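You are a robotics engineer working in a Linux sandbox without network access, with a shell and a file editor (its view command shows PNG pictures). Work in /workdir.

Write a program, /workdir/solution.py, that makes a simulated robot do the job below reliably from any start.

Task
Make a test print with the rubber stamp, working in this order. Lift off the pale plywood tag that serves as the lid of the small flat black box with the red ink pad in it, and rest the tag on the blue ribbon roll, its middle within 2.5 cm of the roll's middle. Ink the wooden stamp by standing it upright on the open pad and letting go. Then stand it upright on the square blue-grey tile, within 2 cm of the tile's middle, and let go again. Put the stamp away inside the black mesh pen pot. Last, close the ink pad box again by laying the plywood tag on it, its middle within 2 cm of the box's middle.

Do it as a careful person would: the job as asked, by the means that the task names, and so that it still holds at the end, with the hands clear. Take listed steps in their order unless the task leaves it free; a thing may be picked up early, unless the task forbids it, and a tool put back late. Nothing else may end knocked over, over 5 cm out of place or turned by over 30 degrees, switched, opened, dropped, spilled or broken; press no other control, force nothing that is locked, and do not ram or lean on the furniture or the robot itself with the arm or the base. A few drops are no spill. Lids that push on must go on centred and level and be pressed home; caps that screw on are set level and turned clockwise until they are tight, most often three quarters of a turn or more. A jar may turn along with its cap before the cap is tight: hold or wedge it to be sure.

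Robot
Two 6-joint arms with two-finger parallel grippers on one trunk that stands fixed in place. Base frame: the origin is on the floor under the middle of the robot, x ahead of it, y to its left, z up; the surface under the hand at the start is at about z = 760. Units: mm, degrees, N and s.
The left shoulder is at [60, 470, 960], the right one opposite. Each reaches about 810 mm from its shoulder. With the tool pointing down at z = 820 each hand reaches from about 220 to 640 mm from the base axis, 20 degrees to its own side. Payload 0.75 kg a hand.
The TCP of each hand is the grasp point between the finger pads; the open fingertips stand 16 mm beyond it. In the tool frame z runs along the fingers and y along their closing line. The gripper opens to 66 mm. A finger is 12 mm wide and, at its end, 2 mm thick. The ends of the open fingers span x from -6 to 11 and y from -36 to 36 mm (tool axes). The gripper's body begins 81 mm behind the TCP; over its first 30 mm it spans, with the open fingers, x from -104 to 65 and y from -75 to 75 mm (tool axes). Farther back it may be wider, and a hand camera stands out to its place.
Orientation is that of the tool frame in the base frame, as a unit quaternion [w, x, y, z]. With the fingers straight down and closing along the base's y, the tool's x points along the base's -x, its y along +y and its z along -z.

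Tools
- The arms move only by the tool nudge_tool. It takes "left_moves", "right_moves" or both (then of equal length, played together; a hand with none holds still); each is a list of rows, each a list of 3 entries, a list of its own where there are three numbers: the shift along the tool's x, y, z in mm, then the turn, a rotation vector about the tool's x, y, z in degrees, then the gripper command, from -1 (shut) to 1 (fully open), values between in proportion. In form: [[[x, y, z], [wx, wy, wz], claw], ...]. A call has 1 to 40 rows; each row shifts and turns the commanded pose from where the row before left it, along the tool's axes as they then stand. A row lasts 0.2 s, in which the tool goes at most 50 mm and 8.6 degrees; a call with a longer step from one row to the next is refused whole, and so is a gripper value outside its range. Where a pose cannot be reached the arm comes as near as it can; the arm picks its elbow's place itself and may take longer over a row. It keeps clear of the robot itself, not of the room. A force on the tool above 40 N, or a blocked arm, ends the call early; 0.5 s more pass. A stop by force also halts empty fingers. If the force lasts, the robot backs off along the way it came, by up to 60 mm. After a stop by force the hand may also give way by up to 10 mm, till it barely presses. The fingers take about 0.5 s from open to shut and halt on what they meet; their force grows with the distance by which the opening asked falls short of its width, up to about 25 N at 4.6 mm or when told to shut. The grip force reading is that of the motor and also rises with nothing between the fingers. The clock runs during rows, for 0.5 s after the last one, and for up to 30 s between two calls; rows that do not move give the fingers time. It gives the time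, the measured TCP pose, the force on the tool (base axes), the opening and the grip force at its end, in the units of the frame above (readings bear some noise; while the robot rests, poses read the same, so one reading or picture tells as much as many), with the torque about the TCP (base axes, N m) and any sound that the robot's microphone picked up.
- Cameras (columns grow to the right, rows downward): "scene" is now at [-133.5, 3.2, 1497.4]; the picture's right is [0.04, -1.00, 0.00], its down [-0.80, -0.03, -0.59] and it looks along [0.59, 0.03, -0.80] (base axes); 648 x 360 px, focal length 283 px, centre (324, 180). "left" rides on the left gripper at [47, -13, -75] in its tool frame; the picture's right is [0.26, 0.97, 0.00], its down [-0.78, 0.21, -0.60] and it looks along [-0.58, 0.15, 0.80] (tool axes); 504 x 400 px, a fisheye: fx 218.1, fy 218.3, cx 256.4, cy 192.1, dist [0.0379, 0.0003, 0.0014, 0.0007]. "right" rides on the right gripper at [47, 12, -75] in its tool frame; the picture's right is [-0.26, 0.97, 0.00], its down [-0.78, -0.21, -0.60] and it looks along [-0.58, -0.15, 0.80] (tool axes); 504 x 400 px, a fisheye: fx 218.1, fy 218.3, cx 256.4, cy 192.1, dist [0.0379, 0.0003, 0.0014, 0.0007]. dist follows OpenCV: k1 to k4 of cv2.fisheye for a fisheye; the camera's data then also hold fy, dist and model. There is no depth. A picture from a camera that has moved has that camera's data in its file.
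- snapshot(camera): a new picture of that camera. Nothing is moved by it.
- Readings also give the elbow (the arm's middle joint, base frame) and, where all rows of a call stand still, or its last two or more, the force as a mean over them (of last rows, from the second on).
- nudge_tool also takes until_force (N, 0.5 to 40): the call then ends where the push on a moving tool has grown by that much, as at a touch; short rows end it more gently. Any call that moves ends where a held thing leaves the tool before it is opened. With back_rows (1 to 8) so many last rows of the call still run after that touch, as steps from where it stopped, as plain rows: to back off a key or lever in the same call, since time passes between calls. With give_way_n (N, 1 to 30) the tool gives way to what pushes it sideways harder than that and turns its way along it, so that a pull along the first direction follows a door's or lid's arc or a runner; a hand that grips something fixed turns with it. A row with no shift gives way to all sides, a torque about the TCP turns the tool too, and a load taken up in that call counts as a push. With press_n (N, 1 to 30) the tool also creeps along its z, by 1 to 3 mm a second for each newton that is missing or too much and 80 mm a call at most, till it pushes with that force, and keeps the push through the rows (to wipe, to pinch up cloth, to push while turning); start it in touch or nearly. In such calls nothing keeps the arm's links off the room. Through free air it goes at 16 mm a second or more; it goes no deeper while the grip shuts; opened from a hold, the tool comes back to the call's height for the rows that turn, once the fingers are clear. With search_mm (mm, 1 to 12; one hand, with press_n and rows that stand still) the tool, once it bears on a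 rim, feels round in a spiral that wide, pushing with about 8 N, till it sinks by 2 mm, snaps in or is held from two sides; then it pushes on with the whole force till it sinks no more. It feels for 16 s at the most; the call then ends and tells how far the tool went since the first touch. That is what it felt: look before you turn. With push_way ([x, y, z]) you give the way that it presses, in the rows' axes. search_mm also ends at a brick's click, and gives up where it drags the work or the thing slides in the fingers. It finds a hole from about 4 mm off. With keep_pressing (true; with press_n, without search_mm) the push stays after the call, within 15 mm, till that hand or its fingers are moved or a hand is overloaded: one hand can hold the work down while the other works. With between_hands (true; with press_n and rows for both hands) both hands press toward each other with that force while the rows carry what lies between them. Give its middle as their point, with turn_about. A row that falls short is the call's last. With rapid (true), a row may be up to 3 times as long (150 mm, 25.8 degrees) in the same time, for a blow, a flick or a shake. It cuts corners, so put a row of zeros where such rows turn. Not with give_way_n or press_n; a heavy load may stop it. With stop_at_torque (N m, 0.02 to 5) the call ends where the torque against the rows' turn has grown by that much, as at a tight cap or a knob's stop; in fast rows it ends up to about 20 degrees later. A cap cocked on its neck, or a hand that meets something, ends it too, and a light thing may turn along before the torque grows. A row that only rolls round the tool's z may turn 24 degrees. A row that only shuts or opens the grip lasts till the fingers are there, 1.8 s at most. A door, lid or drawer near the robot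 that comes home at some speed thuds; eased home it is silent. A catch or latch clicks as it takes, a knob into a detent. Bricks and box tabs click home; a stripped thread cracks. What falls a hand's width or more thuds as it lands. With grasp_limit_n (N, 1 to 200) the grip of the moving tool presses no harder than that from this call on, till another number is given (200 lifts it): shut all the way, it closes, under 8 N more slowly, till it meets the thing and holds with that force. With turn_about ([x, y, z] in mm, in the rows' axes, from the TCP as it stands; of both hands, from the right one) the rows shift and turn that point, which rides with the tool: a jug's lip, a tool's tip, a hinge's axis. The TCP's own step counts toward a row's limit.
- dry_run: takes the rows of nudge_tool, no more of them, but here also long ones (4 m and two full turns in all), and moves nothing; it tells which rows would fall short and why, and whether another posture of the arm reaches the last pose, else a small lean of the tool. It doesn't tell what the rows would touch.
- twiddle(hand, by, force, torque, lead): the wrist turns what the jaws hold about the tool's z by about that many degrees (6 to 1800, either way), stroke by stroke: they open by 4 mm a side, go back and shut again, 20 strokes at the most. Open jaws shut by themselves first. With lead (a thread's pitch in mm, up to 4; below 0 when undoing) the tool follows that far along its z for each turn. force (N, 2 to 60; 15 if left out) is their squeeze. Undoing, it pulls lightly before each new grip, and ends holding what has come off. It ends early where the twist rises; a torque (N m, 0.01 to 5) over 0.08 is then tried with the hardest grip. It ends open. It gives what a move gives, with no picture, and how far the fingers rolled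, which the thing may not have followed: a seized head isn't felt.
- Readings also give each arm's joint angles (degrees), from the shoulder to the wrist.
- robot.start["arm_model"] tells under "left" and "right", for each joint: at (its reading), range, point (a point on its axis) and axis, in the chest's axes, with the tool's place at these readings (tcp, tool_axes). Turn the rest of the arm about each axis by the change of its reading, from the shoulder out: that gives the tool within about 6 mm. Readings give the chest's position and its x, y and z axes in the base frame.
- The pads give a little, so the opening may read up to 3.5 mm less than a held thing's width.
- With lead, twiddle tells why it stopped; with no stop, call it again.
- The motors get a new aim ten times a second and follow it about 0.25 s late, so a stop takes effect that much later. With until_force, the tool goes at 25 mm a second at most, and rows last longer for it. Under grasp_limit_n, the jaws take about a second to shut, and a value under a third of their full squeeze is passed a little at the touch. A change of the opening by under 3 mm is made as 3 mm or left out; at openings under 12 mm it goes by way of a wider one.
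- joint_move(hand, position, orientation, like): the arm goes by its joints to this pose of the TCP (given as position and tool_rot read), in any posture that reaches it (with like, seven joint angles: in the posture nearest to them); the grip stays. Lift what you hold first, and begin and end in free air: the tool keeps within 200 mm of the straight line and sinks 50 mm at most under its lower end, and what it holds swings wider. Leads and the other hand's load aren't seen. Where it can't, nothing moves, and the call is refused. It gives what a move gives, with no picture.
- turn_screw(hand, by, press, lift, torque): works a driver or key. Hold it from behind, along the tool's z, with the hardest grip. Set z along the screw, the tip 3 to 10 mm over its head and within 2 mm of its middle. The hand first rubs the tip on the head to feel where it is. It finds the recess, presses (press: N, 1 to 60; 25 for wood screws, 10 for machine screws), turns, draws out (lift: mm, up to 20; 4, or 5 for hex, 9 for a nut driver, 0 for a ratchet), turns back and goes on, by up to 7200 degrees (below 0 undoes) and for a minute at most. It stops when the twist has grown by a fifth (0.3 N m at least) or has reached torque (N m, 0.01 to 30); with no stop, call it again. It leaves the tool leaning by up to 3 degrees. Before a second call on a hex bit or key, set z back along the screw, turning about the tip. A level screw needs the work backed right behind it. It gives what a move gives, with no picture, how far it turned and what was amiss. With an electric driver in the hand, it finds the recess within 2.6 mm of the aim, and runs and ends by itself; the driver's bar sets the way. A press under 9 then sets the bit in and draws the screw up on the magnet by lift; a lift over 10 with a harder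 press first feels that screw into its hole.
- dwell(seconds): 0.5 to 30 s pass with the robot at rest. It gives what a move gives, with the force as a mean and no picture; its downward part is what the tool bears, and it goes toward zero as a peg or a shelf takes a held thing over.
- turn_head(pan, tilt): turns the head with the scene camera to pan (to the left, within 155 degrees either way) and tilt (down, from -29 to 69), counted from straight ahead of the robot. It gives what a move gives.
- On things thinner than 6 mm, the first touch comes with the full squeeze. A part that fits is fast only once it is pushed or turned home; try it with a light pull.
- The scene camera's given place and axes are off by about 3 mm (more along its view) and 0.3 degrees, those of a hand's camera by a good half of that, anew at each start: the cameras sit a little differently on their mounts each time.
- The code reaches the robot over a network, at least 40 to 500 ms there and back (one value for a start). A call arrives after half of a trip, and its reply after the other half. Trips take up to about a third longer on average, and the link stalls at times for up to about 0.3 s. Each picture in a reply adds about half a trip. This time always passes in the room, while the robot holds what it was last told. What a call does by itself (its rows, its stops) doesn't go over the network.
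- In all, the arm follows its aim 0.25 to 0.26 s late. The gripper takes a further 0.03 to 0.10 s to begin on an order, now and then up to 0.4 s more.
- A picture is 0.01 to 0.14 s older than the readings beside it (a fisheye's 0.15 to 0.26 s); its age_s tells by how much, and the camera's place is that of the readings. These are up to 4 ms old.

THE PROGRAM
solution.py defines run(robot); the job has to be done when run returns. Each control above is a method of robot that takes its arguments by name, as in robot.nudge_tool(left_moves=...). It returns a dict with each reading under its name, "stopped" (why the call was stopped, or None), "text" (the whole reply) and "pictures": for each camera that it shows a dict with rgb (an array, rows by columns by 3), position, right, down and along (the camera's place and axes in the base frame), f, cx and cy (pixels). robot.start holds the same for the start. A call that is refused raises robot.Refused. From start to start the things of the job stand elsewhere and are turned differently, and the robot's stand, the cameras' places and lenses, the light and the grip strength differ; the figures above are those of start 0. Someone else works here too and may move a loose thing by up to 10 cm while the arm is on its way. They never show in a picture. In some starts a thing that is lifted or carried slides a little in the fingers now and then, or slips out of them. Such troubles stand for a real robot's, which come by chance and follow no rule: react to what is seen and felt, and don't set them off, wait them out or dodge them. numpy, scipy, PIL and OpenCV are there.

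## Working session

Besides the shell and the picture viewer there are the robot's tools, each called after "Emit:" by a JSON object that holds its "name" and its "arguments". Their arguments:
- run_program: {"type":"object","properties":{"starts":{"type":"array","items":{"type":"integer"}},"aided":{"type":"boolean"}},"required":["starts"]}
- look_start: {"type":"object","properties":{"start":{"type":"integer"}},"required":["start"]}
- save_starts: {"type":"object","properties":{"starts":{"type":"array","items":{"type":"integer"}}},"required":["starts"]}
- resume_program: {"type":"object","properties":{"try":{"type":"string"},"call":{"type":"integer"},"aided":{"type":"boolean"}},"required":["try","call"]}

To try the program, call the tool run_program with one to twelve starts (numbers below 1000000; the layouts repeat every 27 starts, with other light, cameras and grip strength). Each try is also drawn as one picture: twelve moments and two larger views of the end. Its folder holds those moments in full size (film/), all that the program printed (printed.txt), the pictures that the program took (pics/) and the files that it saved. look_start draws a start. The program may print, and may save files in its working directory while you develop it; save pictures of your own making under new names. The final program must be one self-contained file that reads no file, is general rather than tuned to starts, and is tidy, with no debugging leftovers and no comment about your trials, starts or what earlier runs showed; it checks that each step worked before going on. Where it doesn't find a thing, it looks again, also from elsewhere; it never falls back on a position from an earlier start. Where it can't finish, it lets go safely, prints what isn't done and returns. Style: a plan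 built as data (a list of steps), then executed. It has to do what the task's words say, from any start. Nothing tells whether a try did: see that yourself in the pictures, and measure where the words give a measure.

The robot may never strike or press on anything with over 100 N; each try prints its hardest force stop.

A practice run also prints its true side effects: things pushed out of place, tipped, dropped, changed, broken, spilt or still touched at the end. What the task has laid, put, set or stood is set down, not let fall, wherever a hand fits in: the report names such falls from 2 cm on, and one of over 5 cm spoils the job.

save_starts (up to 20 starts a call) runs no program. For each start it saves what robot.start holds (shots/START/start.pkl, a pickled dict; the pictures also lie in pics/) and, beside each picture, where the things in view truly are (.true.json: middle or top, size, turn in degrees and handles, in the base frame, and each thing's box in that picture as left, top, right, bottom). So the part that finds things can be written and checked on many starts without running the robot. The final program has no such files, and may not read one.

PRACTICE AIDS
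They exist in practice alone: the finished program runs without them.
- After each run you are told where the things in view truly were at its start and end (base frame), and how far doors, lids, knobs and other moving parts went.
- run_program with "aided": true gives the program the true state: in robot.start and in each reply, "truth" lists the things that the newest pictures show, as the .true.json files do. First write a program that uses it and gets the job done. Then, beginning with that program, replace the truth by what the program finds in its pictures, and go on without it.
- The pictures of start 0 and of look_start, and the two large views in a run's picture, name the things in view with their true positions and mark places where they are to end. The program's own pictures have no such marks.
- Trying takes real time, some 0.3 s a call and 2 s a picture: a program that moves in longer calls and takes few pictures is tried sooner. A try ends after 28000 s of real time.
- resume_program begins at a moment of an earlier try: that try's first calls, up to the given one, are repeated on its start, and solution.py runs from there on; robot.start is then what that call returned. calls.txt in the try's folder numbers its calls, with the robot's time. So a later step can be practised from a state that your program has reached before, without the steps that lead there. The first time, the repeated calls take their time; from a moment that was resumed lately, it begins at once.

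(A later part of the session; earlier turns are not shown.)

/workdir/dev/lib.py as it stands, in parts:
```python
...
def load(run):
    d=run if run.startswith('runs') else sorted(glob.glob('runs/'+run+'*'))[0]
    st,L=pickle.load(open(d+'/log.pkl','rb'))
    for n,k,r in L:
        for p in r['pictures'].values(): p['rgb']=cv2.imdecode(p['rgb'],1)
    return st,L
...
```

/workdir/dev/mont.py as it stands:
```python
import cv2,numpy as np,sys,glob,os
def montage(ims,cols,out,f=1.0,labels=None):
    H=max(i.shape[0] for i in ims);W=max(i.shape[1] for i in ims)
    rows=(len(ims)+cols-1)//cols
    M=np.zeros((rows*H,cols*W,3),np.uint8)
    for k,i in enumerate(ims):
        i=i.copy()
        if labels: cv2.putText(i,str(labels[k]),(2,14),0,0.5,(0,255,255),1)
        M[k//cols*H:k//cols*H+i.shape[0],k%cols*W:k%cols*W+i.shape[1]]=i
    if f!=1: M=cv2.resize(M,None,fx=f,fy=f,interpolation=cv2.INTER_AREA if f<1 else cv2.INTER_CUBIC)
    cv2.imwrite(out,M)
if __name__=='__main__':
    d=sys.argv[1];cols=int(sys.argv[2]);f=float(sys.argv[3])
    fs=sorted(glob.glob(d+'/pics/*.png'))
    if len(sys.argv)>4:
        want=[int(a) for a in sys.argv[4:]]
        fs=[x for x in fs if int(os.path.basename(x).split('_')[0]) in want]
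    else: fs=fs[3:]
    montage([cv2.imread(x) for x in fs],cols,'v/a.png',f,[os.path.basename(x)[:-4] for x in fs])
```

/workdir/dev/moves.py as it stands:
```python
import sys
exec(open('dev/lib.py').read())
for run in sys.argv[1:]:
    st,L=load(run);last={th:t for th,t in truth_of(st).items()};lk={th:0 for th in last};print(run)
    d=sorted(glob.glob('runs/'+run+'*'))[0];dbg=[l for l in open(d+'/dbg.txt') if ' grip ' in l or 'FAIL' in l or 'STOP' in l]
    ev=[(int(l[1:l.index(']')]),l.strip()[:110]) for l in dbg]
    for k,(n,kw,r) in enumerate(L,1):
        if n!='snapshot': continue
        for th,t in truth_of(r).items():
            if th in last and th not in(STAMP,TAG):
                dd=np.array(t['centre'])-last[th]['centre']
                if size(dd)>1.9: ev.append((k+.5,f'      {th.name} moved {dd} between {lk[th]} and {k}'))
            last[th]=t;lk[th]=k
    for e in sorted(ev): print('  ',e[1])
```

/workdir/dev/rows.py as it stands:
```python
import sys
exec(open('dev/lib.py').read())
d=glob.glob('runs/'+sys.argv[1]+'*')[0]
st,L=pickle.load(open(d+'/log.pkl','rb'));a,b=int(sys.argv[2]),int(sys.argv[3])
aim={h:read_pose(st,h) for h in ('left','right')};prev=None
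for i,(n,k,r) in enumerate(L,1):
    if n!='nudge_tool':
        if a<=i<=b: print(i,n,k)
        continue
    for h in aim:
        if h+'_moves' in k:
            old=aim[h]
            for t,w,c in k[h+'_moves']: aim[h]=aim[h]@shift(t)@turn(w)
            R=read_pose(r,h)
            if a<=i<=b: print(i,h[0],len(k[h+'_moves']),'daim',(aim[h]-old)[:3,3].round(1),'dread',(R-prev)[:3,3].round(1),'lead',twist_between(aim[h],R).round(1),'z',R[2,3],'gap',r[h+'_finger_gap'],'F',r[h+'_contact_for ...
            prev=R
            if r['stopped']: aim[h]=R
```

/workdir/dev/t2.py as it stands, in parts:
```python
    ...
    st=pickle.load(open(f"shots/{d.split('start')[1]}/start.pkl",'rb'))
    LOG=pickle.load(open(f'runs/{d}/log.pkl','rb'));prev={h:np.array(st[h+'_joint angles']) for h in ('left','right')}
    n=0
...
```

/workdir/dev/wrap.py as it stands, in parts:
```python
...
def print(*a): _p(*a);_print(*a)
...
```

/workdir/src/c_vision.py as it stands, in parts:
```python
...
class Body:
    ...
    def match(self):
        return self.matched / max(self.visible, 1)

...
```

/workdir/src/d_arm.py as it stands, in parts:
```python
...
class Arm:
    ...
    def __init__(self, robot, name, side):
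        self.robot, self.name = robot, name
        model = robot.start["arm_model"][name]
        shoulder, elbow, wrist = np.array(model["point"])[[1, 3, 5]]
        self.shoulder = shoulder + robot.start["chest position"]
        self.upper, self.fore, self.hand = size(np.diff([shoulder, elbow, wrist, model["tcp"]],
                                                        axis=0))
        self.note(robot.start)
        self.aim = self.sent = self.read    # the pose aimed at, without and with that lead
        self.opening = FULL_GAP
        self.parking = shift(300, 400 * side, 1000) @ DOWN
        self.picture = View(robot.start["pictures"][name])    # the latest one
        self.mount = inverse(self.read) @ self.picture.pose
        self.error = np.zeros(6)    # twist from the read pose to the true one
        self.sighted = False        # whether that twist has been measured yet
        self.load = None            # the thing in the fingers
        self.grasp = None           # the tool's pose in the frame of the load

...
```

```bash
cd /workdir && awk -F'[][]' '$2>=150' runs/013_start47/dbg.txt | cut -c1-260 | head -120; python dev/moves.py 013_start47
```

```text
[151]  load stam:109/132 gap 23.0 grasp [ 4.   6.2 56. ] z [ -3.5  11.8 -56. ]
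[151]  look left pen pot ribb:38/40 pen :193/231 tag:148/151 x1 err [ 5.7 -5.5  0.6 -0.5 -2.7  0.1] [385.1 203.  759.9] y-5 l0
[152]   lower [ 11.   -8.5   4.7 -12.   -0.7  -1.5] lead [ 11.   -8.5 -30.3]
[153]  load stam:108/134 gap 23.0 grasp [ 4.1  5.7 56.6] z [ -4.   12.5 -55.8]
[153]  look left pen pot ribb:41/43 pen :188/206 tag:150/153 x1 err [ 5.7 -3.8  1.7 -0.7 -2.7  0.1] [385.3 202.7 759.9] y-5 l0
[155]   lower [  7.1 -16.9   0.8 -13.9  -2.9  -1.5] lead [ 20.9 -36.5 -10.2]
[156]  load stam:51/104 gap 20.9 grasp [ 1.1  5.  49.9] z [-13.   -2.9 -55.7]
[156]  look left pen pot ribb:35/35 pen :178/265 ink :38/121 tag:118/127 x5 err [-4.4  9.   1.4  0.  -2.4  2.8] [394.4 195.3 759.8] y-0 l0
[157]   lower [ -7.6  -4.5  -2.5 -13.7  -3.   -1.5] lead [ 14.5 -40.7 -13.5]
[158]   grip 29.0 20.5 [390.2 192.9 837.3]
[159]   grip 17.5 20.5 [390.3 192.9 837.3]
[161] handnote stam? 
[161]  look left stamp ribb:24/24 pen :44/196 ink :92/196 tag:73/87 stam:44/128 x5 err [0. 0. 0. 0. 0. 0.] 
[161] Setback: the stamp is not where it was
[162]   grip 28.5 20.9 [388.  208.8 884.7]
[164] survey ribb? [273.1 125.4 760. ] y-1 l0 | tile [ 370.9 -175.7  760.1] y-0 l0 | tag [268.2 135.5 785.1] y1 l0 | ink  [438.6   3.1 760. ] y-1 l0 | stam? 
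[166] survey ribb [273.1 125.4 760. ] y-1 l0 | stam? 
[168] survey stam? 
[170] survey stam? 
[172] handnote stam? 
[174] handnote stam? 
[176] handnote stam? 
[179] handnote stam? 
[181] handnote stam? 
[183] handnote stam? 
[183] Setback: can't find the stamp
[186] survey stam? 
[188] survey stam? 
[190] survey stam? 
[192] survey stam? 
[194] handnote stam? 
[196] handnote stam? 
[198] handnote stam? 
[201] handnote stam? 
[203] handnote stam? 
[205] handnote stam? 
[205] Setback: can't find the stamp
[208] survey stam? 
[210] survey stam? 
[212] survey stam? 
[214] survey stam? 
[216] handnote stam? 
[218] handnote stam? 
[220] handnote stam? 
[223] handnote stam? 
[225] handnote stam? 
[227] handnote stam? 
[227] Setback: can't find the stamp
[230] survey stam? 
[232] survey stam? 
[234] survey stam? 
[236] survey stam [401.3 461.9 760. ] y130 l0
[236] PLAN left stamp -> pen pot cost 0.0 grasp [ 0.9 -3.4 60. ] lean 0 [ 0.  0. 19.] y90 l0
[237] STOPPED stopped in row 15 (left hand): the force on the tool passed its limit at 40 N (the readings are from after the stop); the commanded pose is now the measured one
[237] Setback: the left arm was stopped: stopped in row 15 (left hand): the force on the tool passed its limit at 40 N (the readings are from after the stop); the commanded pose is now the measured one
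[240] survey ribb? [273.1 125.4 760. ] y-1 l0 | tile [ 370.9 -175.7  760.1] y-0 l0 | pen  [401.7 419.3 760. ] y4 l0 | tag [268.2 135.5 785.1] y1 l0 | ink  [438.6   3.1 760. ] y-1 l0 | stam [409.1 419.7 760. ] y170 l0
[240] Done: put the stamp into the pen pot
[240] (practice: belief of tag shifted by [ 24. -16.   0.])
[240] PLAN left tag -> ink pad box cost 1.4 grasp [-21.8   0.   16.5] lean 8 [ 0.  0. 15.] y0 l0
[242]  look left tag ribb:50/85 ink :19/35 tag:173/177 x5 err [ 6.1 -9.2 -0.3 -1.6 -2.2  1.5] [280.1 126.  785.1] y1 l0
[244]   lower [ 0.5 -1.7 12.4  0.5 -0.9 -0.4] lead [-1.4  0.3  1.4]
[245]  look left tag ribb:33/35 tag:164/177 x1 err [ 6.2 -9.6  0.3 -1.6 -1.6  1.5] [280.  126.1 785.1] y1 l0
[249]   lower [ 0.8  0.8 -0.6  0.5 -0.8 -0.2] lead [1.3 2.2 1.1]
[250]  look left tag ribb:10/10 tag:168/177 x1 err [ 6.2 -9.6  0.6 -1.9 -1.4  1.5] [280.3 126.3 785.1] y1 l0
[251]   grip 0 49.0 [258.8 126.3 801. ]
[254]  load tag:148/163 gap 49.0 grasp [-21.7  -0.   16. ] z [  7.9   0.1 -56.8]
[254]  look left ink pad box tile:25/26 ink :136/136 x1 err [ 4.5 -5.5  0.5 -1.8 -1.7  1.1] [437.2   3.1 760. ] y-0 l0
[258]   lower [ 1.4 -2.6 -0.3  0.7 -0.4 -0.4] lead [-1.6  3.2  2.1]
[259]   grip 57.0 56.9 [417.3  -0.6 790.4]
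[261]  look left tag tile:29/30 ink :138/197 tag:175/177 x1 err [ 4.1 -4.2  0.6 -1.7 -2.   1.3] [438.4   1.3 775. ] y-2 l0
[261] Done: close the box with the tag
[263] survey ribb [284.5 117.9 760. ] y-1 l0 | tile [ 372.7 -174.5  760.1] y1 l0 | pen  [401.7 419.3 760. ] y4 l0 | tag [438.4   1.3 775. ] y-2 l0 | ink  [437.9   0.3 760. ] y1 l0 | stam [409.1 419.7 760. ] y170 l0
013_start47
   [17]   grip 0 49.0 [415.5   1.9 792.7]
   [27]   grip 57.0 56.9 [258.7 122.5 800.9]
   [44]   grip 0 22.7 [337.8 -84.5 814.9]
   [48]   grip 25.0 24.8 [294.2  38.6 868.4]
   [63]   grip 0 23.4 [349.7  13.8 780.1]
   [76]   grip 39.0 39.2 [441.4  -6.2 825.2]
   [92]   grip 0 22.3 [443.2   3.4 829.9]
   [104]   grip 39.0 38.5 [ 369.  -168.5  821.7]
   [120]   grip 0 22.7 [ 370.  -169.5  821.3]
   [132]   grip 39.0 38.9 [278.  -19.8 815.7]
   [148]   grip 0 23.0 [279.6 -27.6 818.2]
         pen pot moved [ 19. -21.   0.] between 153 and 156
   [158]   grip 29.0 20.5 [390.2 192.9 837.3]
   [159]   grip 17.5 20.5 [390.3 192.9 837.3]
         pen pot moved [-9. 31. 55.] between 156 and 161
   [162]   grip 28.5 20.9 [388.  208.8 884.7]
         pen pot moved [-84. 175.  45.] between 161 and 164
         pen pot moved [ -15. -297.    6.] between 176 and 179
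         pen pot moved [157. 147. -28.] between 179 and 181
         pen pot moved [-183.   69.  -12.] between 181 and 183
         pen pot moved [41. 79. 30.] between 183 and 186
         pen pot moved [ -16. -295.    9.] between 198 and 201
         pen pot moved [156. 147. -29.] between 201 and 203
         pen pot moved [-184.   69.  -12.] between 203 and 205
         pen pot moved [42. 79. 31.] between 205 and 208
         pen pot moved [ -17. -295.    9.] between 220 and 223
         pen pot moved [156. 147. -28.] between 223 and 225
         pen pot moved [-182.   68.  -13.] between 225 and 227
         pen pot moved [40. 80. 31.] between 227 and 230
   [237] STOPPED stopped in row 15 (left hand): the force on the tool passed its limit at 40 N (the readings are 
         pen pot moved [ 89.  25. -95.] between 236 and 240
   [251]   grip 0 49.0 [258.8 126.3 801. ]
         ribbon roll moved [1. 3. 0.] between 250 and 254
   [259]   grip 57.0 56.9 [417.3  -0.6 790.4]
         ink pad box moved [ 0. -4.  0.] between 254 and 261
```

View /workdir/runs/013_start47/film.png

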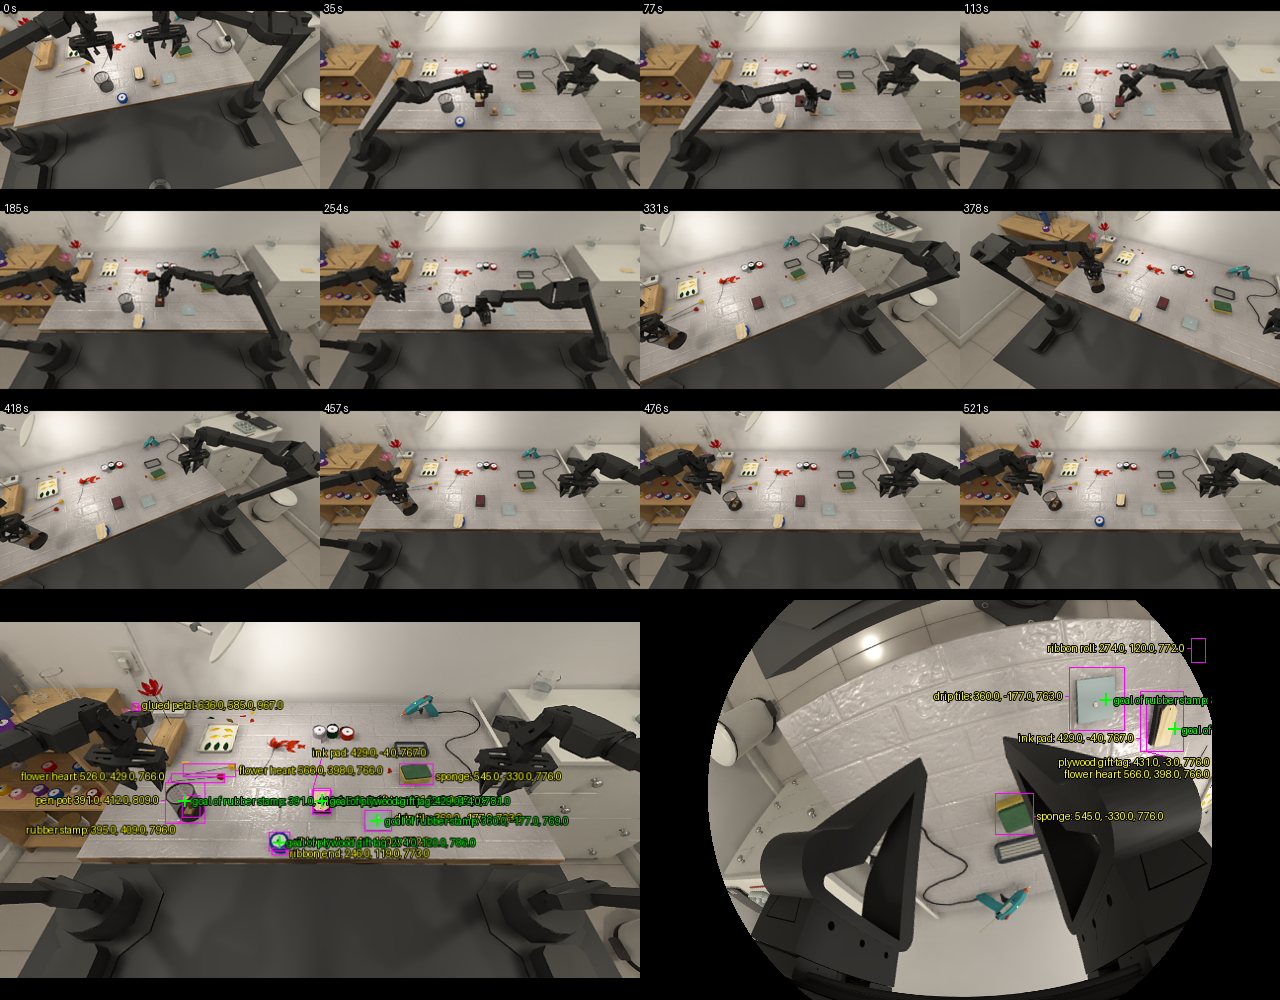

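```bash
cd /workdir && awk -F'[][]' '$2>=132 && $2<151' runs/013_start47/dbg.txt | cut -c1-260; python dev/rows.py 013_start47 136 162; cat > dev/jts.py <<'E'
import sys
exec(open('dev/lib.py').read())
st,L=load(sys.argv[1]);a,b=int(sys.argv[2]),int(sys.argv[3])
for i,(n,k,r) in enumerate(L,1):
    if a<=i<=b and n=='nudge_tool':
        h='left' if 'left_moves' in k else 'right'
        print(i,h,r[h+'_joint angles'],r['text'][:200].replace('\n',' | ') if len(sys.argv)>4 else '')
print(st['arm_model']['left']['range'])
E
python dev/jts.py 013_start47 136 162; cat dev/lib.py
```

```text
[132]   grip 39.0 38.9 [278.  -19.8 815.7]
[134]  look right stamp ribb:59/60 ink :291/336 tag:135/135 stam:105/128 x1 err [ 9.2 -4.3  6.9  0.1  3.  -0.8] [281.  -22.9 760. ] y-179 l0
[136] survey ribb? [280. 118. 760.] y-1 l0 | tile [ 371.  -173.9  760.1] y1 l0 | pen  [385.6 203.2 759.9] y-3 l0 | tag [275.1 127.2 785.1] y-0 l0 | ink  [440.2   3.  760. ] y-0 l0
[136] PLAN left stamp -> pen pot cost 0.0 grasp [ 1.8  3.  60. ] lean 0 [ 0.  0. 19.] y-150 l0
[138]  look left stamp tile:95/96 ink :141/147 stam:113/122 x1 err [ 5.7 -5.1  3.8 -1.9 -1.7  0.3] [280.8 -21.7 760. ] y180 l0
[141]   lower [ -0.6  -4.8  11.1 -11.9  -1.5  -1.3] lead [ 12.2 -31.8  14.4]
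[142]  look left stamp tile:72/73 ink :93/108 stam:125/138 x1 err [ 5.8 -5.2  1.7 -2.6 -1.4  0.3] [281.6 -21.5 760. ] y179 l0
[146]   lower [ -0.2  -2.5  -0.7 -11.8  -1.5  -1. ] lead [ 12.4 -37.7  12.5]
[147]  look left stamp tile:48/51 ink :73/79 stam:127/141 x1 err [ 5.7 -5.7  1.5 -2.6 -1.4  0.1] [281.7 -21.6 760. ] y179 l0
[148]   grip 0 23.0 [279.6 -27.6 818.2]
136 snapshot {'camera': 'scene'}
137 l 31 daim [ -19.7 -426.2 -105.5] dread [ -7.1 361.2 -84.9] lead [  9.1 -13.9  13.  -11.6  -1.1  -0.7] z 912.6 gap 42.1 F [-10.2, 23.9, -4.3] 
138 snapshot {'camera': 'left'}
139 l 5 daim [ -9.9  12.5 -25. ] dread [ -6.9   4.9 -27.8] lead [ 12.2 -21.5  10.2 -11.5  -1.2  -0.4] z 884.8 gap 42.1 F [5.3, -9.9, 4.5] 
140 l 5 daim [ -3.7   8.1 -25. ] dread [ -3.    1.8 -20.8] lead [ 12.9 -27.8  14.4 -12.   -1.5  -0.7] z 864.0 gap 42.1 F [1.4, -2.6, 5.2] 
141 l 4 daim [ -1.    6.4 -16.8] dread [ -1.7   2.4 -16.7] lead [ 12.2 -31.8  14.4 -11.9  -1.4  -1. ] z 847.3 gap 42.1 F [3.3, -5.4, 5.3] 
142 snapshot {'camera': 'left'}
143 l 4 daim [  1.1   4.5 -18. ] dread [  1.6   1.1 -19.4] lead [ 12.8 -35.2  13.1 -12.   -1.3  -0.7] z 827.9 gap 42.1 F [3.3, -5.8, 5.2] 
144 l 2 daim [-0.3  2.5 -4.6] dread [-0.4  0.9 -4.9] lead [ 12.6 -36.8  12.8 -11.8  -1.4  -0.8] z 823.0 gap 42.1 F [3.2, -5.7, 5.4] 
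145 l 2 daim [-0.   0.9 -2.7] dread [-0.1  0.4 -2.3] lead [ 12.5 -37.3  13.2 -11.9  -1.4  -0.8] z 820.7 gap 42.1 F [2.1, -5.4, 5.0] 
146 l 2 daim [ 0.   0.4 -2.4] dread [-0.1  0.1 -3.1] lead [ 12.4 -37.7  12.5 -11.8  -1.4  -0.8] z 817.6 gap 42.1 F [1.7, -3.7, 6.3] 
147 snapshot {'camera': 'left'}
148 l 6 daim [ 0.7 -1.6  5.6] dread [ 0.1 -0.1 -0.9] lead [ 11.8 -36.2   5.9 -11.4  -1.3  -1.2] z 816.7 gap 23.0 F [6.5, -13.4, 2.4] 
149 l 7 daim [ 0.2 -0.4 60.7] dread [-3.4 13.4 44.9] lead [  8.2 -22.4  -9.8  -9.9  -0.4  -1.4] z 861.6 gap 23.0 F [6.9, -16.4, -4.9] 
150 l 18 daim [117.4 194.6 104.8] dread [120.3 207.3  73.2] lead [ 11.2  -9.7 -41.4 -11.   -0.1  -1.2] z 934.8 gap 23.0 F [15.0, -11.8, -0.5] 
151 snapshot {'camera': 'left'}
152 l 5 daim [ 2.1 -3.5  1.5] dread [ 2.2 -2.4  3.2] lead [ 11.3  -8.7 -39.7 -11.2   0.3  -1.1] z 938.0 gap 23.0 F [15.1, -10.4, -0.3] 
153 snapshot {'camera': 'left'}
154 l 9 daim [ -9.3   5.6 -64.7] dread [ -6.4  -6.6 -51.3] lead [ 14.2 -20.8 -26.3 -12.2  -1.2  -1.1] z 886.7 gap 20.9 F [4.1, -0.9, 6.1] 
155 l 7 daim [ -3.8  11.7 -43.8] dread [  2.9  -3.9 -27.7] lead [ 20.9 -36.5 -10.2 -13.9  -2.8  -0.8] z 859.0 gap 20.9 F [0.9, 0.1, 28.3] 
156 snapshot {'camera': 'left'}
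157 l 7 daim [ 11.3   2.4 -19.8] dread [  4.9  -1.9 -23.1] lead [ 14.5 -40.7 -13.5 -13.9  -2.4  -0.9] z 835.9 gap 20.5 F [-16.7, 13.3, 22.5] 
158 l 3 daim [ 0.9 -0.8  4.6] dread [ 0.2 -0.1  0. ] lead [ 13.8 -40.  -18.  -13.4  -1.9  -1.1] z 835.9 gap 20.5 F [-7.3, 3.1, 18.0] 
159 l 3 daim [ 0. -0.  0.] dread [0.1 0.  0. ] lead [ 13.9 -40.  -18.  -13.4  -1.9  -1.1] z 835.9 gap 20.5 F [-7.2, 3.8, 18.9] 
160 l 9 daim [-0.4  0.4 79.6] dread [-7.  25.4 47.1] lead [  7.3 -14.9 -50.5 -10.4   0.6  -1.1] z 883.0 gap 20.5 F [-2.6, 0.6, -11.0] 
161 snapshot {'camera': 'left'}
162 l 3 daim [-0.2  0.2 -4.6] dread [ 0.3 -0.5  1.7] lead [  7.8 -15.6 -44.2 -11.    0.3  -1. ] z 884.7 gap 20.9 F [-4.1, 3.3, -6.5] 
137 left [64.1, 36.5, 0.0, 64.5, 5.4, 70.5, -56.8] 
139 left [64.8, 36.5, 0.0, 69.8, 4.9, 65.3, -58.3] 
140 left [65.0, 37.0, 0.0, 73.2, 5.1, 61.0, -58.8] 
141 left [65.0, 37.6, 0.0, 75.3, 5.3, 58.1, -59.2] 
143 left [65.0, 39.6, 0.0, 75.7, 4.7, 56.4, -59.4] 
144 left [65.1, 39.9, 0.0, 76.1, 4.7, 55.7, -59.6] 
145 left [65.1, 40.0, 0.0, 76.4, 4.7, 55.3, -59.6] 
146 left [65.1, 40.3, 0.0, 76.5, 4.7, 55.0, -59.7] 
148 left [65.1, 40.4, 0.0, 76.6, 4.7, 54.7, -60.1] 
149 left [64.7, 34.6, 0.0, 77.8, 4.7, 60.3, -60.2] 
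150 left [35.8, 13.7, 0.0, 96.9, 8.4, 64.6, -61.3] 
152 left [33.0, 7.8, 0.0, 106.9, 18.2, 50.0, -73.3] 
154 left [34.6, 11.8, 0.0, 112.8, 21.1, 39.0, -77.1] 
155 left [34.6, 14.9, 0.0, 115.4, 26.4, 31.7, -82.7] 
157 left [41.9, 21.6, 0.0, 106.7, -4.7, 40.6, -44.4] 
158 left [41.9, 21.6, 0.0, 106.6, -4.7, 40.7, -44.4] 
159 left [41.9, 21.6, 0.0, 106.6, -4.7, 40.7, -44.4] 
160 left [40.1, 14.6, 0.0, 106.6, -4.3, 50.7, -47.3] 
162 left [40.0, 14.5, 0.0, 106.3, -4.0, 51.1, -47.5] 
[[-175.0, 175.0], [-104.0, 70.0], [0.0, 0.0], [2.0, 178.0], [-175.0, 175.0], [-105.0, 126.0], [-175.0, 175.0]]
import sys,json,pickle,glob,time
sys.path.insert(0,'/workdir/dev')
from mont import montage
exec(''.join(open(f).read() for f in sorted(glob.glob('/workdir/src/*.py'))))
np.set_printoptions(suppress=True,precision=2,linewidth=200)
NAMES={'plywood gift tag':TAG,'ink pad':BOX,'rubber stamp':STAMP,'drip tile':TILE,'ribbon roll':ROLL,'pen pot':POT}
def truth(s):
    T={}
    for c in ('scene','left','right'):
        for t in json.load(open(f'/workdir/shots/{s}/pics/000_{c}.true.json'))['things']:
            if t['name'] in NAMES and t['centre'][0]<700: T.setdefault(NAMES[t['name']],shift(*t['centre'][:2],t['foot_top_z'][0])@turn(Z,t['yaw']))
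    return T
def start(s): return pickle.load(open(f'/workdir/shots/{s}/start.pkl','rb'))
def read_pose(r,h):
    P=shift(r[h+'_position']);P[:3,:3]=Rotation.from_quat(np.roll(r[h+'_tool_rot'],-1)).as_matrix();return P
def draw(view,poses,screens=(),f=1):
    im=cv2.resize(view.rgb[...,::-1].astype(np.uint8),None,fx=f,fy=f,interpolation=cv2.INTER_CUBIC)
    for th,P in poses.items():
        for c,p,t in visible_marks(view,th,P,list(screens)+screens_of(poses,th)):
            for u in view.project(p): cv2.circle(im,tuple(np.round((u+.5)*f-.5).astype(int).tolist()),0,(0,255,0) if c in('red',) else (0,0,255),-1)
    return im

def load(run):
    d=run if run.startswith('runs') else sorted(glob.glob('runs/'+run+'*'))[0]
    st,L=pickle.load(open(d+'/log.pkl','rb'))
    for n,k,r in L:
        for p in r['pictures'].values(): p['rgb']=cv2.imdecode(p['rgb'],1)
    return st,L
def truth_of(r):
    T={}
    for t in r.get('truth') or []:
        if t['name'] in NAMES and t['centre'][0]<700: T.setdefault(NAMES[t['name']],t)
    return T
```

```bash
cd /workdir && python dev/rows.py 013_start47 44 137 | grep " l " | cut -c1-200; python dev/jts.py 013_start47 60 82 t | cut -c1-300; awk -F'[][]' '$2>=44 && $2<82' runs/013_start47/dbg.txt | cut -c1-200 | grep -v look
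```

```text
44 l 6 daim [ 0.9 -1.4  6.9] dread [-0.7  0.1 -3.2] lead [ 1.1  0.7 -3.4  0.2  0.1  0.1] z 814.5 gap 22.7 F [9.8, -16.7, 2.4] 
45 l 7 daim [ 0.2 -0.3 61.9] dread [-2.1  3.8 39.1] lead [ -1.2   4.8 -26.2   2.2   1.2  -0.1] z 853.6 gap 22.7 F [-2.7, 4.7, -9.1] 
46 l 23 daim [-53.8 145.   -0.9] dread [-40.7 117.   17.7] lead [ 11.9 -23.3  -7.7 -11.9  -0.8  -0.9] z 871.3 gap 22.7 F [9.2, -15.1, 2.2] 
47 l 9 daim [-0. -0.  0.] dread [-0.3  0.7 -2.1] lead [ 11.6 -22.6  -9.8 -11.5  -0.8  -1. ] z 869.2 gap 0.0 F [3.9, -8.7, -0.1] 
48 l 5 daim [ 0.4 -0.8  5.2] dread [-0.5  1.6 -1.2] lead [ 10.7 -20.2 -16.2 -10.4  -0.4  -1. ] z 868.0 gap 24.8 F [13.1, -26.7, -1.0] 
50 l 28 daim [ 15.6 341.6 121. ] dread [ 19.8 355.7  59.8] lead [ 14.9  -6.  -77.4 -12.3  -0.2  -1.2] z 927.8 gap 24.8 F [13.1, -2.6, 0.8] 
137 l 31 daim [ -19.7 -426.2 -105.5] dread [ -7.1 361.2 -84.9] lead [  9.1 -13.9  13.  -11.6  -1.1  -0.7] z 912.6 gap 42.1 F [-10.2, 23.9, -4.3] 
60 right [47.8, 52.9, 0.0, 69.7, 43.8, 60.3, -107.3] clock: 124.3 | left_position: [308.9, 401.3, 928.1] | left_tool_rot: [-0.003, 0.009, 0.995, -0.097] | left_contact_force: [4.1, -1.1, -1.6] | left_moment: [0.05, 0.04, -0.02] | left_finger_gap: 24.8 | left_grip_f
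61 right [47.8, 53.1, 0.0, 69.7, 43.8, 60.2, -107.4] clock: 125.7 | left_position: [308.9, 401.3, 928.1] | left_tool_rot: [-0.003, 0.009, 0.995, -0.097] | left_contact_force: [4.5, -0.5, -1.7] | left_moment: [0.07, 0.0, -0.01] | left_finger_gap: 24.8 | left_grip_fo
63 right [47.8, 53.2, 0.0, 69.8, 44.3, 59.8, -107.9] clock: 128.5 | left_position: [308.8, 401.3, 928.4] | left_tool_rot: [-0.002, 0.008, 0.995, -0.097] | left_contact_force: [5.5, -1.1, -3.0] | left_mean force: [4.01, -0.73, -1.96] | left_moment: [0.03, 0.04, -0
64 right [47.8, 48.3, 0.0, 70.0, 42.3, 64.0, -103.8] clock: 130.8 | left_position: [308.8, 401.3, 928.5] | left_tool_rot: [-0.002, 0.008, 0.995, -0.097] | left_contact_force: [4.2, -0.7, -1.7] | left_moment: [0.04, 0.02, -0.07] | left_finger_gap: 24.8 | left_grip_f
65 right [45.3, 45.1, 0.0, 73.4, 70.6, 38.8, 73.1] clock: 140.1 | left_position: [308.9, 401.4, 928.8] | left_tool_rot: [-0.002, 0.008, 0.995, -0.097] | left_contact_force: [3.3, 0.0, -2.2] | left_moment: [0.03, 0.01, 0.01] | left_finger_gap: 24.8 | left_grip_for
66 right [45.5, 45.3, 0.0, 73.4, 71.9, 37.3, 81.3] clock: 142.0 | left_position: [308.9, 401.4, 928.9] | left_tool_rot: [-0.001, 0.008, 0.995, -0.097] | left_contact_force: [3.7, -0.1, -1.1] | left_moment: [0.01, 0.04, 0.02] | left_finger_gap: 24.8 | left_grip_fo
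68 right [41.6, 38.2, 0.0, 84.4, 62.7, 38.9, 85.8] clock: 144.6 | left_position: [308.8, 401.3, 928.8] | left_tool_rot: [-0.001, 0.008, 0.995, -0.097] | left_contact_force: [2.7, 0.4, -1.3] | left_moment: [0.01, 0.01, -0.01] | left_finger_gap: 24.8 | left_grip_fo
69 right [41.4, 39.5, 0.0, 85.0, 66.5, 38.1, 81.2] clock: 146.5 | left_position: [308.8, 401.3, 928.8] | left_tool_rot: [-0.001, 0.008, 0.995, -0.097] | left_contact_force: [1.8, -0.5, -0.9] | left_moment: [0.01, 0.01, 0.0] | left_finger_gap: 24.8 | left_grip_for
70 right [41.2, 40.3, 0.0, 85.7, 68.3, 37.6, 78.8] clock: 148.0 | left_position: [308.8, 401.3, 928.9] | left_tool_rot: [-0.001, 0.008, 0.995, -0.097] | left_contact_force: [2.0, -1.1, -0.6] | left_moment: [0.06, 0.0, 0.0] | left_finger_gap: 24.8 | left_grip_forc
72 right [41.1, 42.2, 0.0, 86.0, 70.8, 36.9, 75.5] clock: 150.4 | left_position: [308.8, 401.3, 929.0] | left_tool_rot: [-0.001, 0.008, 0.995, -0.097] | left_contact_force: [2.1, -0.3, -0.6] | left_moment: [0.01, -0.01, -0.05] | left_finger_gap: 24.8 | left_grip_
73 right [41.1, 42.6, 0.0, 86.5, 72.5, 36.2, 73.6] clock: 151.7 | left_position: [308.8, 401.3, 929.0] | left_tool_rot: [-0.001, 0.008, 0.995, -0.097] | left_contact_force: [1.7, -0.6, -1.0] | left_moment: [0.01, -0.03, -0.03] | left_finger_gap: 24.8 | left_grip_
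74 right [41.1, 42.9, 0.0, 86.5, 72.8, 36.2, 73.2] clock: 153.1 | left_position: [308.8, 401.3, 929.0] | left_tool_rot: [-0.001, 0.008, 0.995, -0.097] | left_contact_force: [3.3, 0.6, -1.9] | left_moment: [0.02, -0.01, 0.01] | left_finger_gap: 24.8 | left_grip_fo
75 right [41.1, 43.0, 0.0, 86.6, 73.6, 36.1, 72.9] clock: 154.3 | left_position: [308.9, 401.3, 929.1] | left_tool_rot: [-0.001, 0.008, 0.995, -0.097] | left_contact_force: [2.4, 0.3, -1.5] | left_moment: [0.01, 0.0, 0.01] | left_finger_gap: 24.8 | left_grip_forc
76 right [41.1, 43.3, 0.0, 86.6, 73.4, 35.8, 72.6] clock: 155.8 | left_position: [308.9, 401.3, 929.1] | left_tool_rot: [0.0, 0.008, 0.995, -0.098] | left_contact_force: [1.9, -0.5, -1.4] | left_mean force: [2.29, -0.23, -1.2] | left_moment: [0.03, 0.03, 0.0] | l
77 right [41.2, 36.0, 0.0, 86.5, 62.2, 39.2, 86.7] clock: 158.5 | left_position: [308.9, 401.3, 929.2] | left_tool_rot: [0.0, 0.008, 0.995, -0.098] | left_contact_force: [1.8, 0.1, -1.2] | left_moment: [0.05, 0.01, 0.03] | left_finger_gap: 24.8 | left_grip_force:
79 right [19.5, -23.0, 0.0, 125.6, -1.3, 75.4, 18.9] clock: 166.0 | left_position: [308.9, 401.2, 929.3] | left_tool_rot: [0.0, 0.008, 0.995, -0.098] | left_contact_force: [1.3, -0.4, -0.7] | left_moment: [-0.01, 0.0, 0.03] | left_finger_gap: 24.8 | left_grip_force
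81 right [47.5, 40.6, 0.0, 60.0, 12.2, 65.2, -46.4] clock: 172.7 | left_position: [309.1, 401.4, 929.5] | left_tool_rot: [0.0, 0.008, 0.995, -0.098] | left_contact_force: [1.7, -0.5, -0.9] | left_moment: [0.05, -0.04, -0.01] | left_finger_gap: 24.8 | left_grip_for
[[-175.0, 175.0], [-104.0, 70.0], [0.0, 0.0], [2.0, 178.0], [-175.0, 175.0], [-105.0, 126.0], [-175.0, 175.0]]
[44]   grip 0 22.7 [337.8 -84.5 814.9]
[45] (practice: dropping the stamp from 72 mm at [279.  66.])
[47] Setback: the stamp slipped out of the fingers
[48]   grip 25.0 24.8 [294.2  38.6 868.4]
[49] handnote ink  [441.4   3.5 760. ] y-1 l0 | stam? 
[51] survey ribb? [279.9 116.2 760. ] y-0 l0 | tile [ 366.  -176.2  760. ] y-2 l0 | pen  [385.9 202.2 760. ] y4 l0 | tag [278.9 115.9 785. ] y-15 l0 | stam [316.6  53.1 773. ] y36 l90
[51] PLAN right stamp -> ink pad box cost 6.3 grasp [ 0.   7.2 52. ] lean 50 [ 0.  0. 15.] y180 l0
[55]   lower [-0.1 -0.9 11.  -0.2  0.   0.2] lead [ 0.1 -1.4  3.9]
[61]   lower [ 0.1  1.1 -0.7  0.1 -0.3  0.2] lead [0.5 1.4 6.3]
[63]   grip 0 23.4 [349.7  13.8 780.1]
[64] (practice: belief of grasp shifted by [ 4. -1.  7.])
[67]  load stam:58/60 gap 23.4 grasp [-0.5  6.4 51.7] z [  0.5 -44.6 -36. ]
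[70]   lower [-0.1 -0.4 10.   0.8 -0.3  0.2] lead [-0.2  3.1  8.4]
[71]  load stam:50/56 gap 23.4 grasp [-0.1  5.7 50.8] z [ -0.4 -44.3 -36.4]
[75]   lower [ 0.7  0.   2.5  1.1 -0.4  0.1] lead [ 1.   3.1 11. ]
[76]   grip 39.0 39.2 [441.4  -6.2 825.2]
[78] Done: ink the stamp by standing it on the pad
[80] survey ribb? [281.5 115.6 760. ] y-2 l0 | tile [ 369.6 -179.7  760. ] y-0 l0 | pen  [385.2 202.2 759.9] y-1 l0 | tag [277.3 123.4 785.1] y-1 l0
[80] PLAN right stamp -> tile cost 0.8 grasp [-0.  -1.1 57.8] lean 20 [0. 0. 6.] y165 l0
```

```bash
cd /workdir && python - <<'E'
exec(open('dev/lib.py').read())
st,L=load('013_start47')
for i in (45,46,47):
    n,k,r=L[i-1];print(i,r['stopped'],[x for x in r if x not in('pictures',)]);print(r['text'][:1500]);print()
import re,collections
C=collections.Counter()
for d in sorted(glob.glob('runs/*')):
    try: st,L=pickle.load(open(d+'/log.pkl','rb'))
    except Exception: continue
    for n,k,r in L:
        for line in r['text'].split('\n'):
            if not re.match(r'^(clock|left_|right_|chest|head)',line): C[re.sub(r'-?[\d.]+','#',line)[:200]]+=1
for l,c in C.most_common(40): print(c,l)
E
```

```text
45 None ['stopped', 'text', 'clock', 'left_position', 'left_tool_rot', 'left_contact_force', 'left_moment', 'left_finger_gap', 'left_grip_force', 'left_joint angles', 'left_elbow', 'right_position', 'right_tool_rot', 'right_contact_force', 'right_moment', 'right_finger_gap', 'right_grip_force', 'right_joint angles', 'right_elbow', "left joints allow a turn about the tool's z of", 'chest position', 'chest axes', 'head pan, tilt', 'truth']
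clock: 84.9
left_position: [331.6, -74.3, 853.6]
left_tool_rot: [0.075, 0.786, 0.597, -0.139]
left_contact_force: [-2.7, 4.7, -9.1]
left_moment: [-0.39, -0.14, 0.05]
left_finger_gap: 22.7
left_grip_force: 32.0
left_joint angles: [58.6, 53.0, 0.0, 46.5, 15.8, 70.8, -50.9]
left_elbow: [203.1, 235.0, 1093.0]
right_position: [298.2, -400.3, 1004.2]
right_tool_rot: [0.01, 0.0, 1.0, 0.011]
right_contact_force: [1.6, 0.3, -0.6]
right_moment: [-0.02, 0.0, -0.03]
right_finger_gap: 65.9
right_grip_force: 0.1
right_joint angles: [15.5, -20.9, 0.0, 121.9, 1.0, 77.5, 15.3]
right_elbow: [10.9, -483.9, 1262.0]
left joints allow a turn about the tool's z of: [120.0, -220.0]
chest position: [-0.1, -0.0, 960.0]
chest axes: [[1.0, 0.0, 0.0], [0.0, 1.0, 0.0], [0.0, 0.0, 1.0]]
head pan, tilt: [-0.1, 51.9]

46 None ['stopped', 'text', 'clock', 'left_position', 'left_tool_rot', 'left_contact_force', 'left_moment', 'left_finger_gap', 'left_grip_force', 'left_joint angles', 'left_elbow', 'left hand out of reach, approached as far as the arm can', 'right_position', 'right_tool_rot', 'right_contact_force', 'right_moment', 'right_finger_gap', 'right_grip_force', 'right_joint angles', 'right_elbow', "left joints allow a turn about the tool's z of", 'chest position', 'chest axes', 'head pan, tilt', 'truth']
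clock: 89.6
left_position: [290.9, 42.7, 871.3]
left_tool_rot: [-0.275, 0.702, 0.65, 0.102]
left_contact_force: [9.2, -15.1, 2.2]
left_moment: [0.01, 0.15, -0.05]
left_finger_gap: 22.7
left_grip_force: 31.6
left_joint angles: [62.7, 65.3, 0.0, 23.6, -3.3, 125.1, -32.8]
left_elbow: [195.9, 206.0, 1031.0]
left hand out of reach, approached as far as the arm can: row 18 (row 18: joint 5 at its end (1 is at the shoulder); short by 4.0 mm and 2.0 degrees)
right_position: [298.2, -400.3, 1004.3]
right_tool_rot: [0.01, 0.0, 1.0, 0.011]
right_contact_force: [1.1, 0.2, 0.3]
right_moment: [-0.02, -0.01, -0.01]
right_finger_gap: 65.9
right_grip_force: 0.1
right_joint angles: [15.5, -20.9, 0.0, 121.9, 1.0, 77.5, 15.3]
right_elbow: [10.9, -483.9, 1262.0]
left joints allow a turn about the tool's z of: [140.0, -200.0]
chest position: [-0.1, -0.0, 960.0]
chest axes: [[1.0, 0.0, 0.0], [0.0, 1.0, 0.0], [0.0, 0.0, 1.0]]
head pan, tilt: [-0.1, 51.9]

47 None ['stopped', 'text', 'clock', 'left_position', 'left_tool_rot', 'left_contact_force', 'left_mean force', 'left_moment', 'left_finger_gap', 'left_grip_force', 'left_joint angles', 'left_elbow', 'right_position', 'right_tool_rot', 'right_contact_force', 'right_mean force', 'right_moment', 'right_finger_gap', 'right_grip_force', 'right_joint angles', 'right_elbow', "left joints allow a turn about the tool's z of", 'chest position', 'chest axes', 'head pan, tilt', 'truth']
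clock: 93.1
left_position: [290.6, 43.4, 869.2]
left_tool_rot: [-0.277, 0.701, 0.649, 0.104]
left_contact_force: [3.9, -8.7, -0.1]
left_mean force: [5.17, -10.05, 0.59]
left_moment: [0.1, 0.12, 0.02]
left_finger_gap: 0.0
left_grip_force: 25.7
left_joint angles: [62.7, 65.3, 0.0, 24.2, -3.4, 124.8, -32.8]
left_elbow: [195.9, 206.0, 1031.0]
right_position: [298.2, -400.3, 1004.3]
right_tool_rot: [0.01, 0.0, 1.0, 0.011]
right_contact_force: [1.7, 0.3, -0.2]
right_mean force: [1.26, 0.36, -0.37]
right_moment: [-0.01, 0.0, -0.04]
right_finger_gap: 65.9
right_grip_force: 0.1
right_joint angles: [15.5, -20.9, 0.0, 121.9, 1.0, 77.5, 15.3]
right_elbow: [10.9, -483.9, 1262.0]
left joints allow a turn about the tool's z of: [140.0, -200.0]
chest position: [-0.1, -0.0, 960.0]
chest axes: [[1.0, 0.0, 0.0], [0.0, 1.0, 0.0], [0.0, 0.0, 1.0]]
head pan, tilt: [-0.1, 51.9]

2973 right joints allow a turn about the tool's z of: [#, #]
2551 left joints allow a turn about the tool's z of: [#, #]
1867 taken
20 stops so far: #, the hardest at # N
18 right hand out of reach, approached as far as the arm can: row # (row #: the arm would meet the robot's body; short by # mm and # degrees)
10 left hand out of reach, approached as far as the arm can: row # (row #: the arm would meet the robot's body; short by # mm and # degrees)
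9 right hand out of reach, approached as far as the arm can: row # (row #: joint # at its end (# is at the shoulder); short by # mm and # degrees)
2 stopped in row # (left hand): the held thing left the tool; the commanded pose is now the measured one
2 heard: thud
1 stopped in row # (right hand): the held thing left the tool; the commanded pose is now the measured one
1 left hand out of reach, approached as far as the arm can: row # (row #: joint # at its end (# is at the shoulder); short by # mm and # degrees)
1 stopped in row # (left hand): the force on the tool passed its limit at # N (the readings are from after the stop); the commanded pose is now the measured one
```

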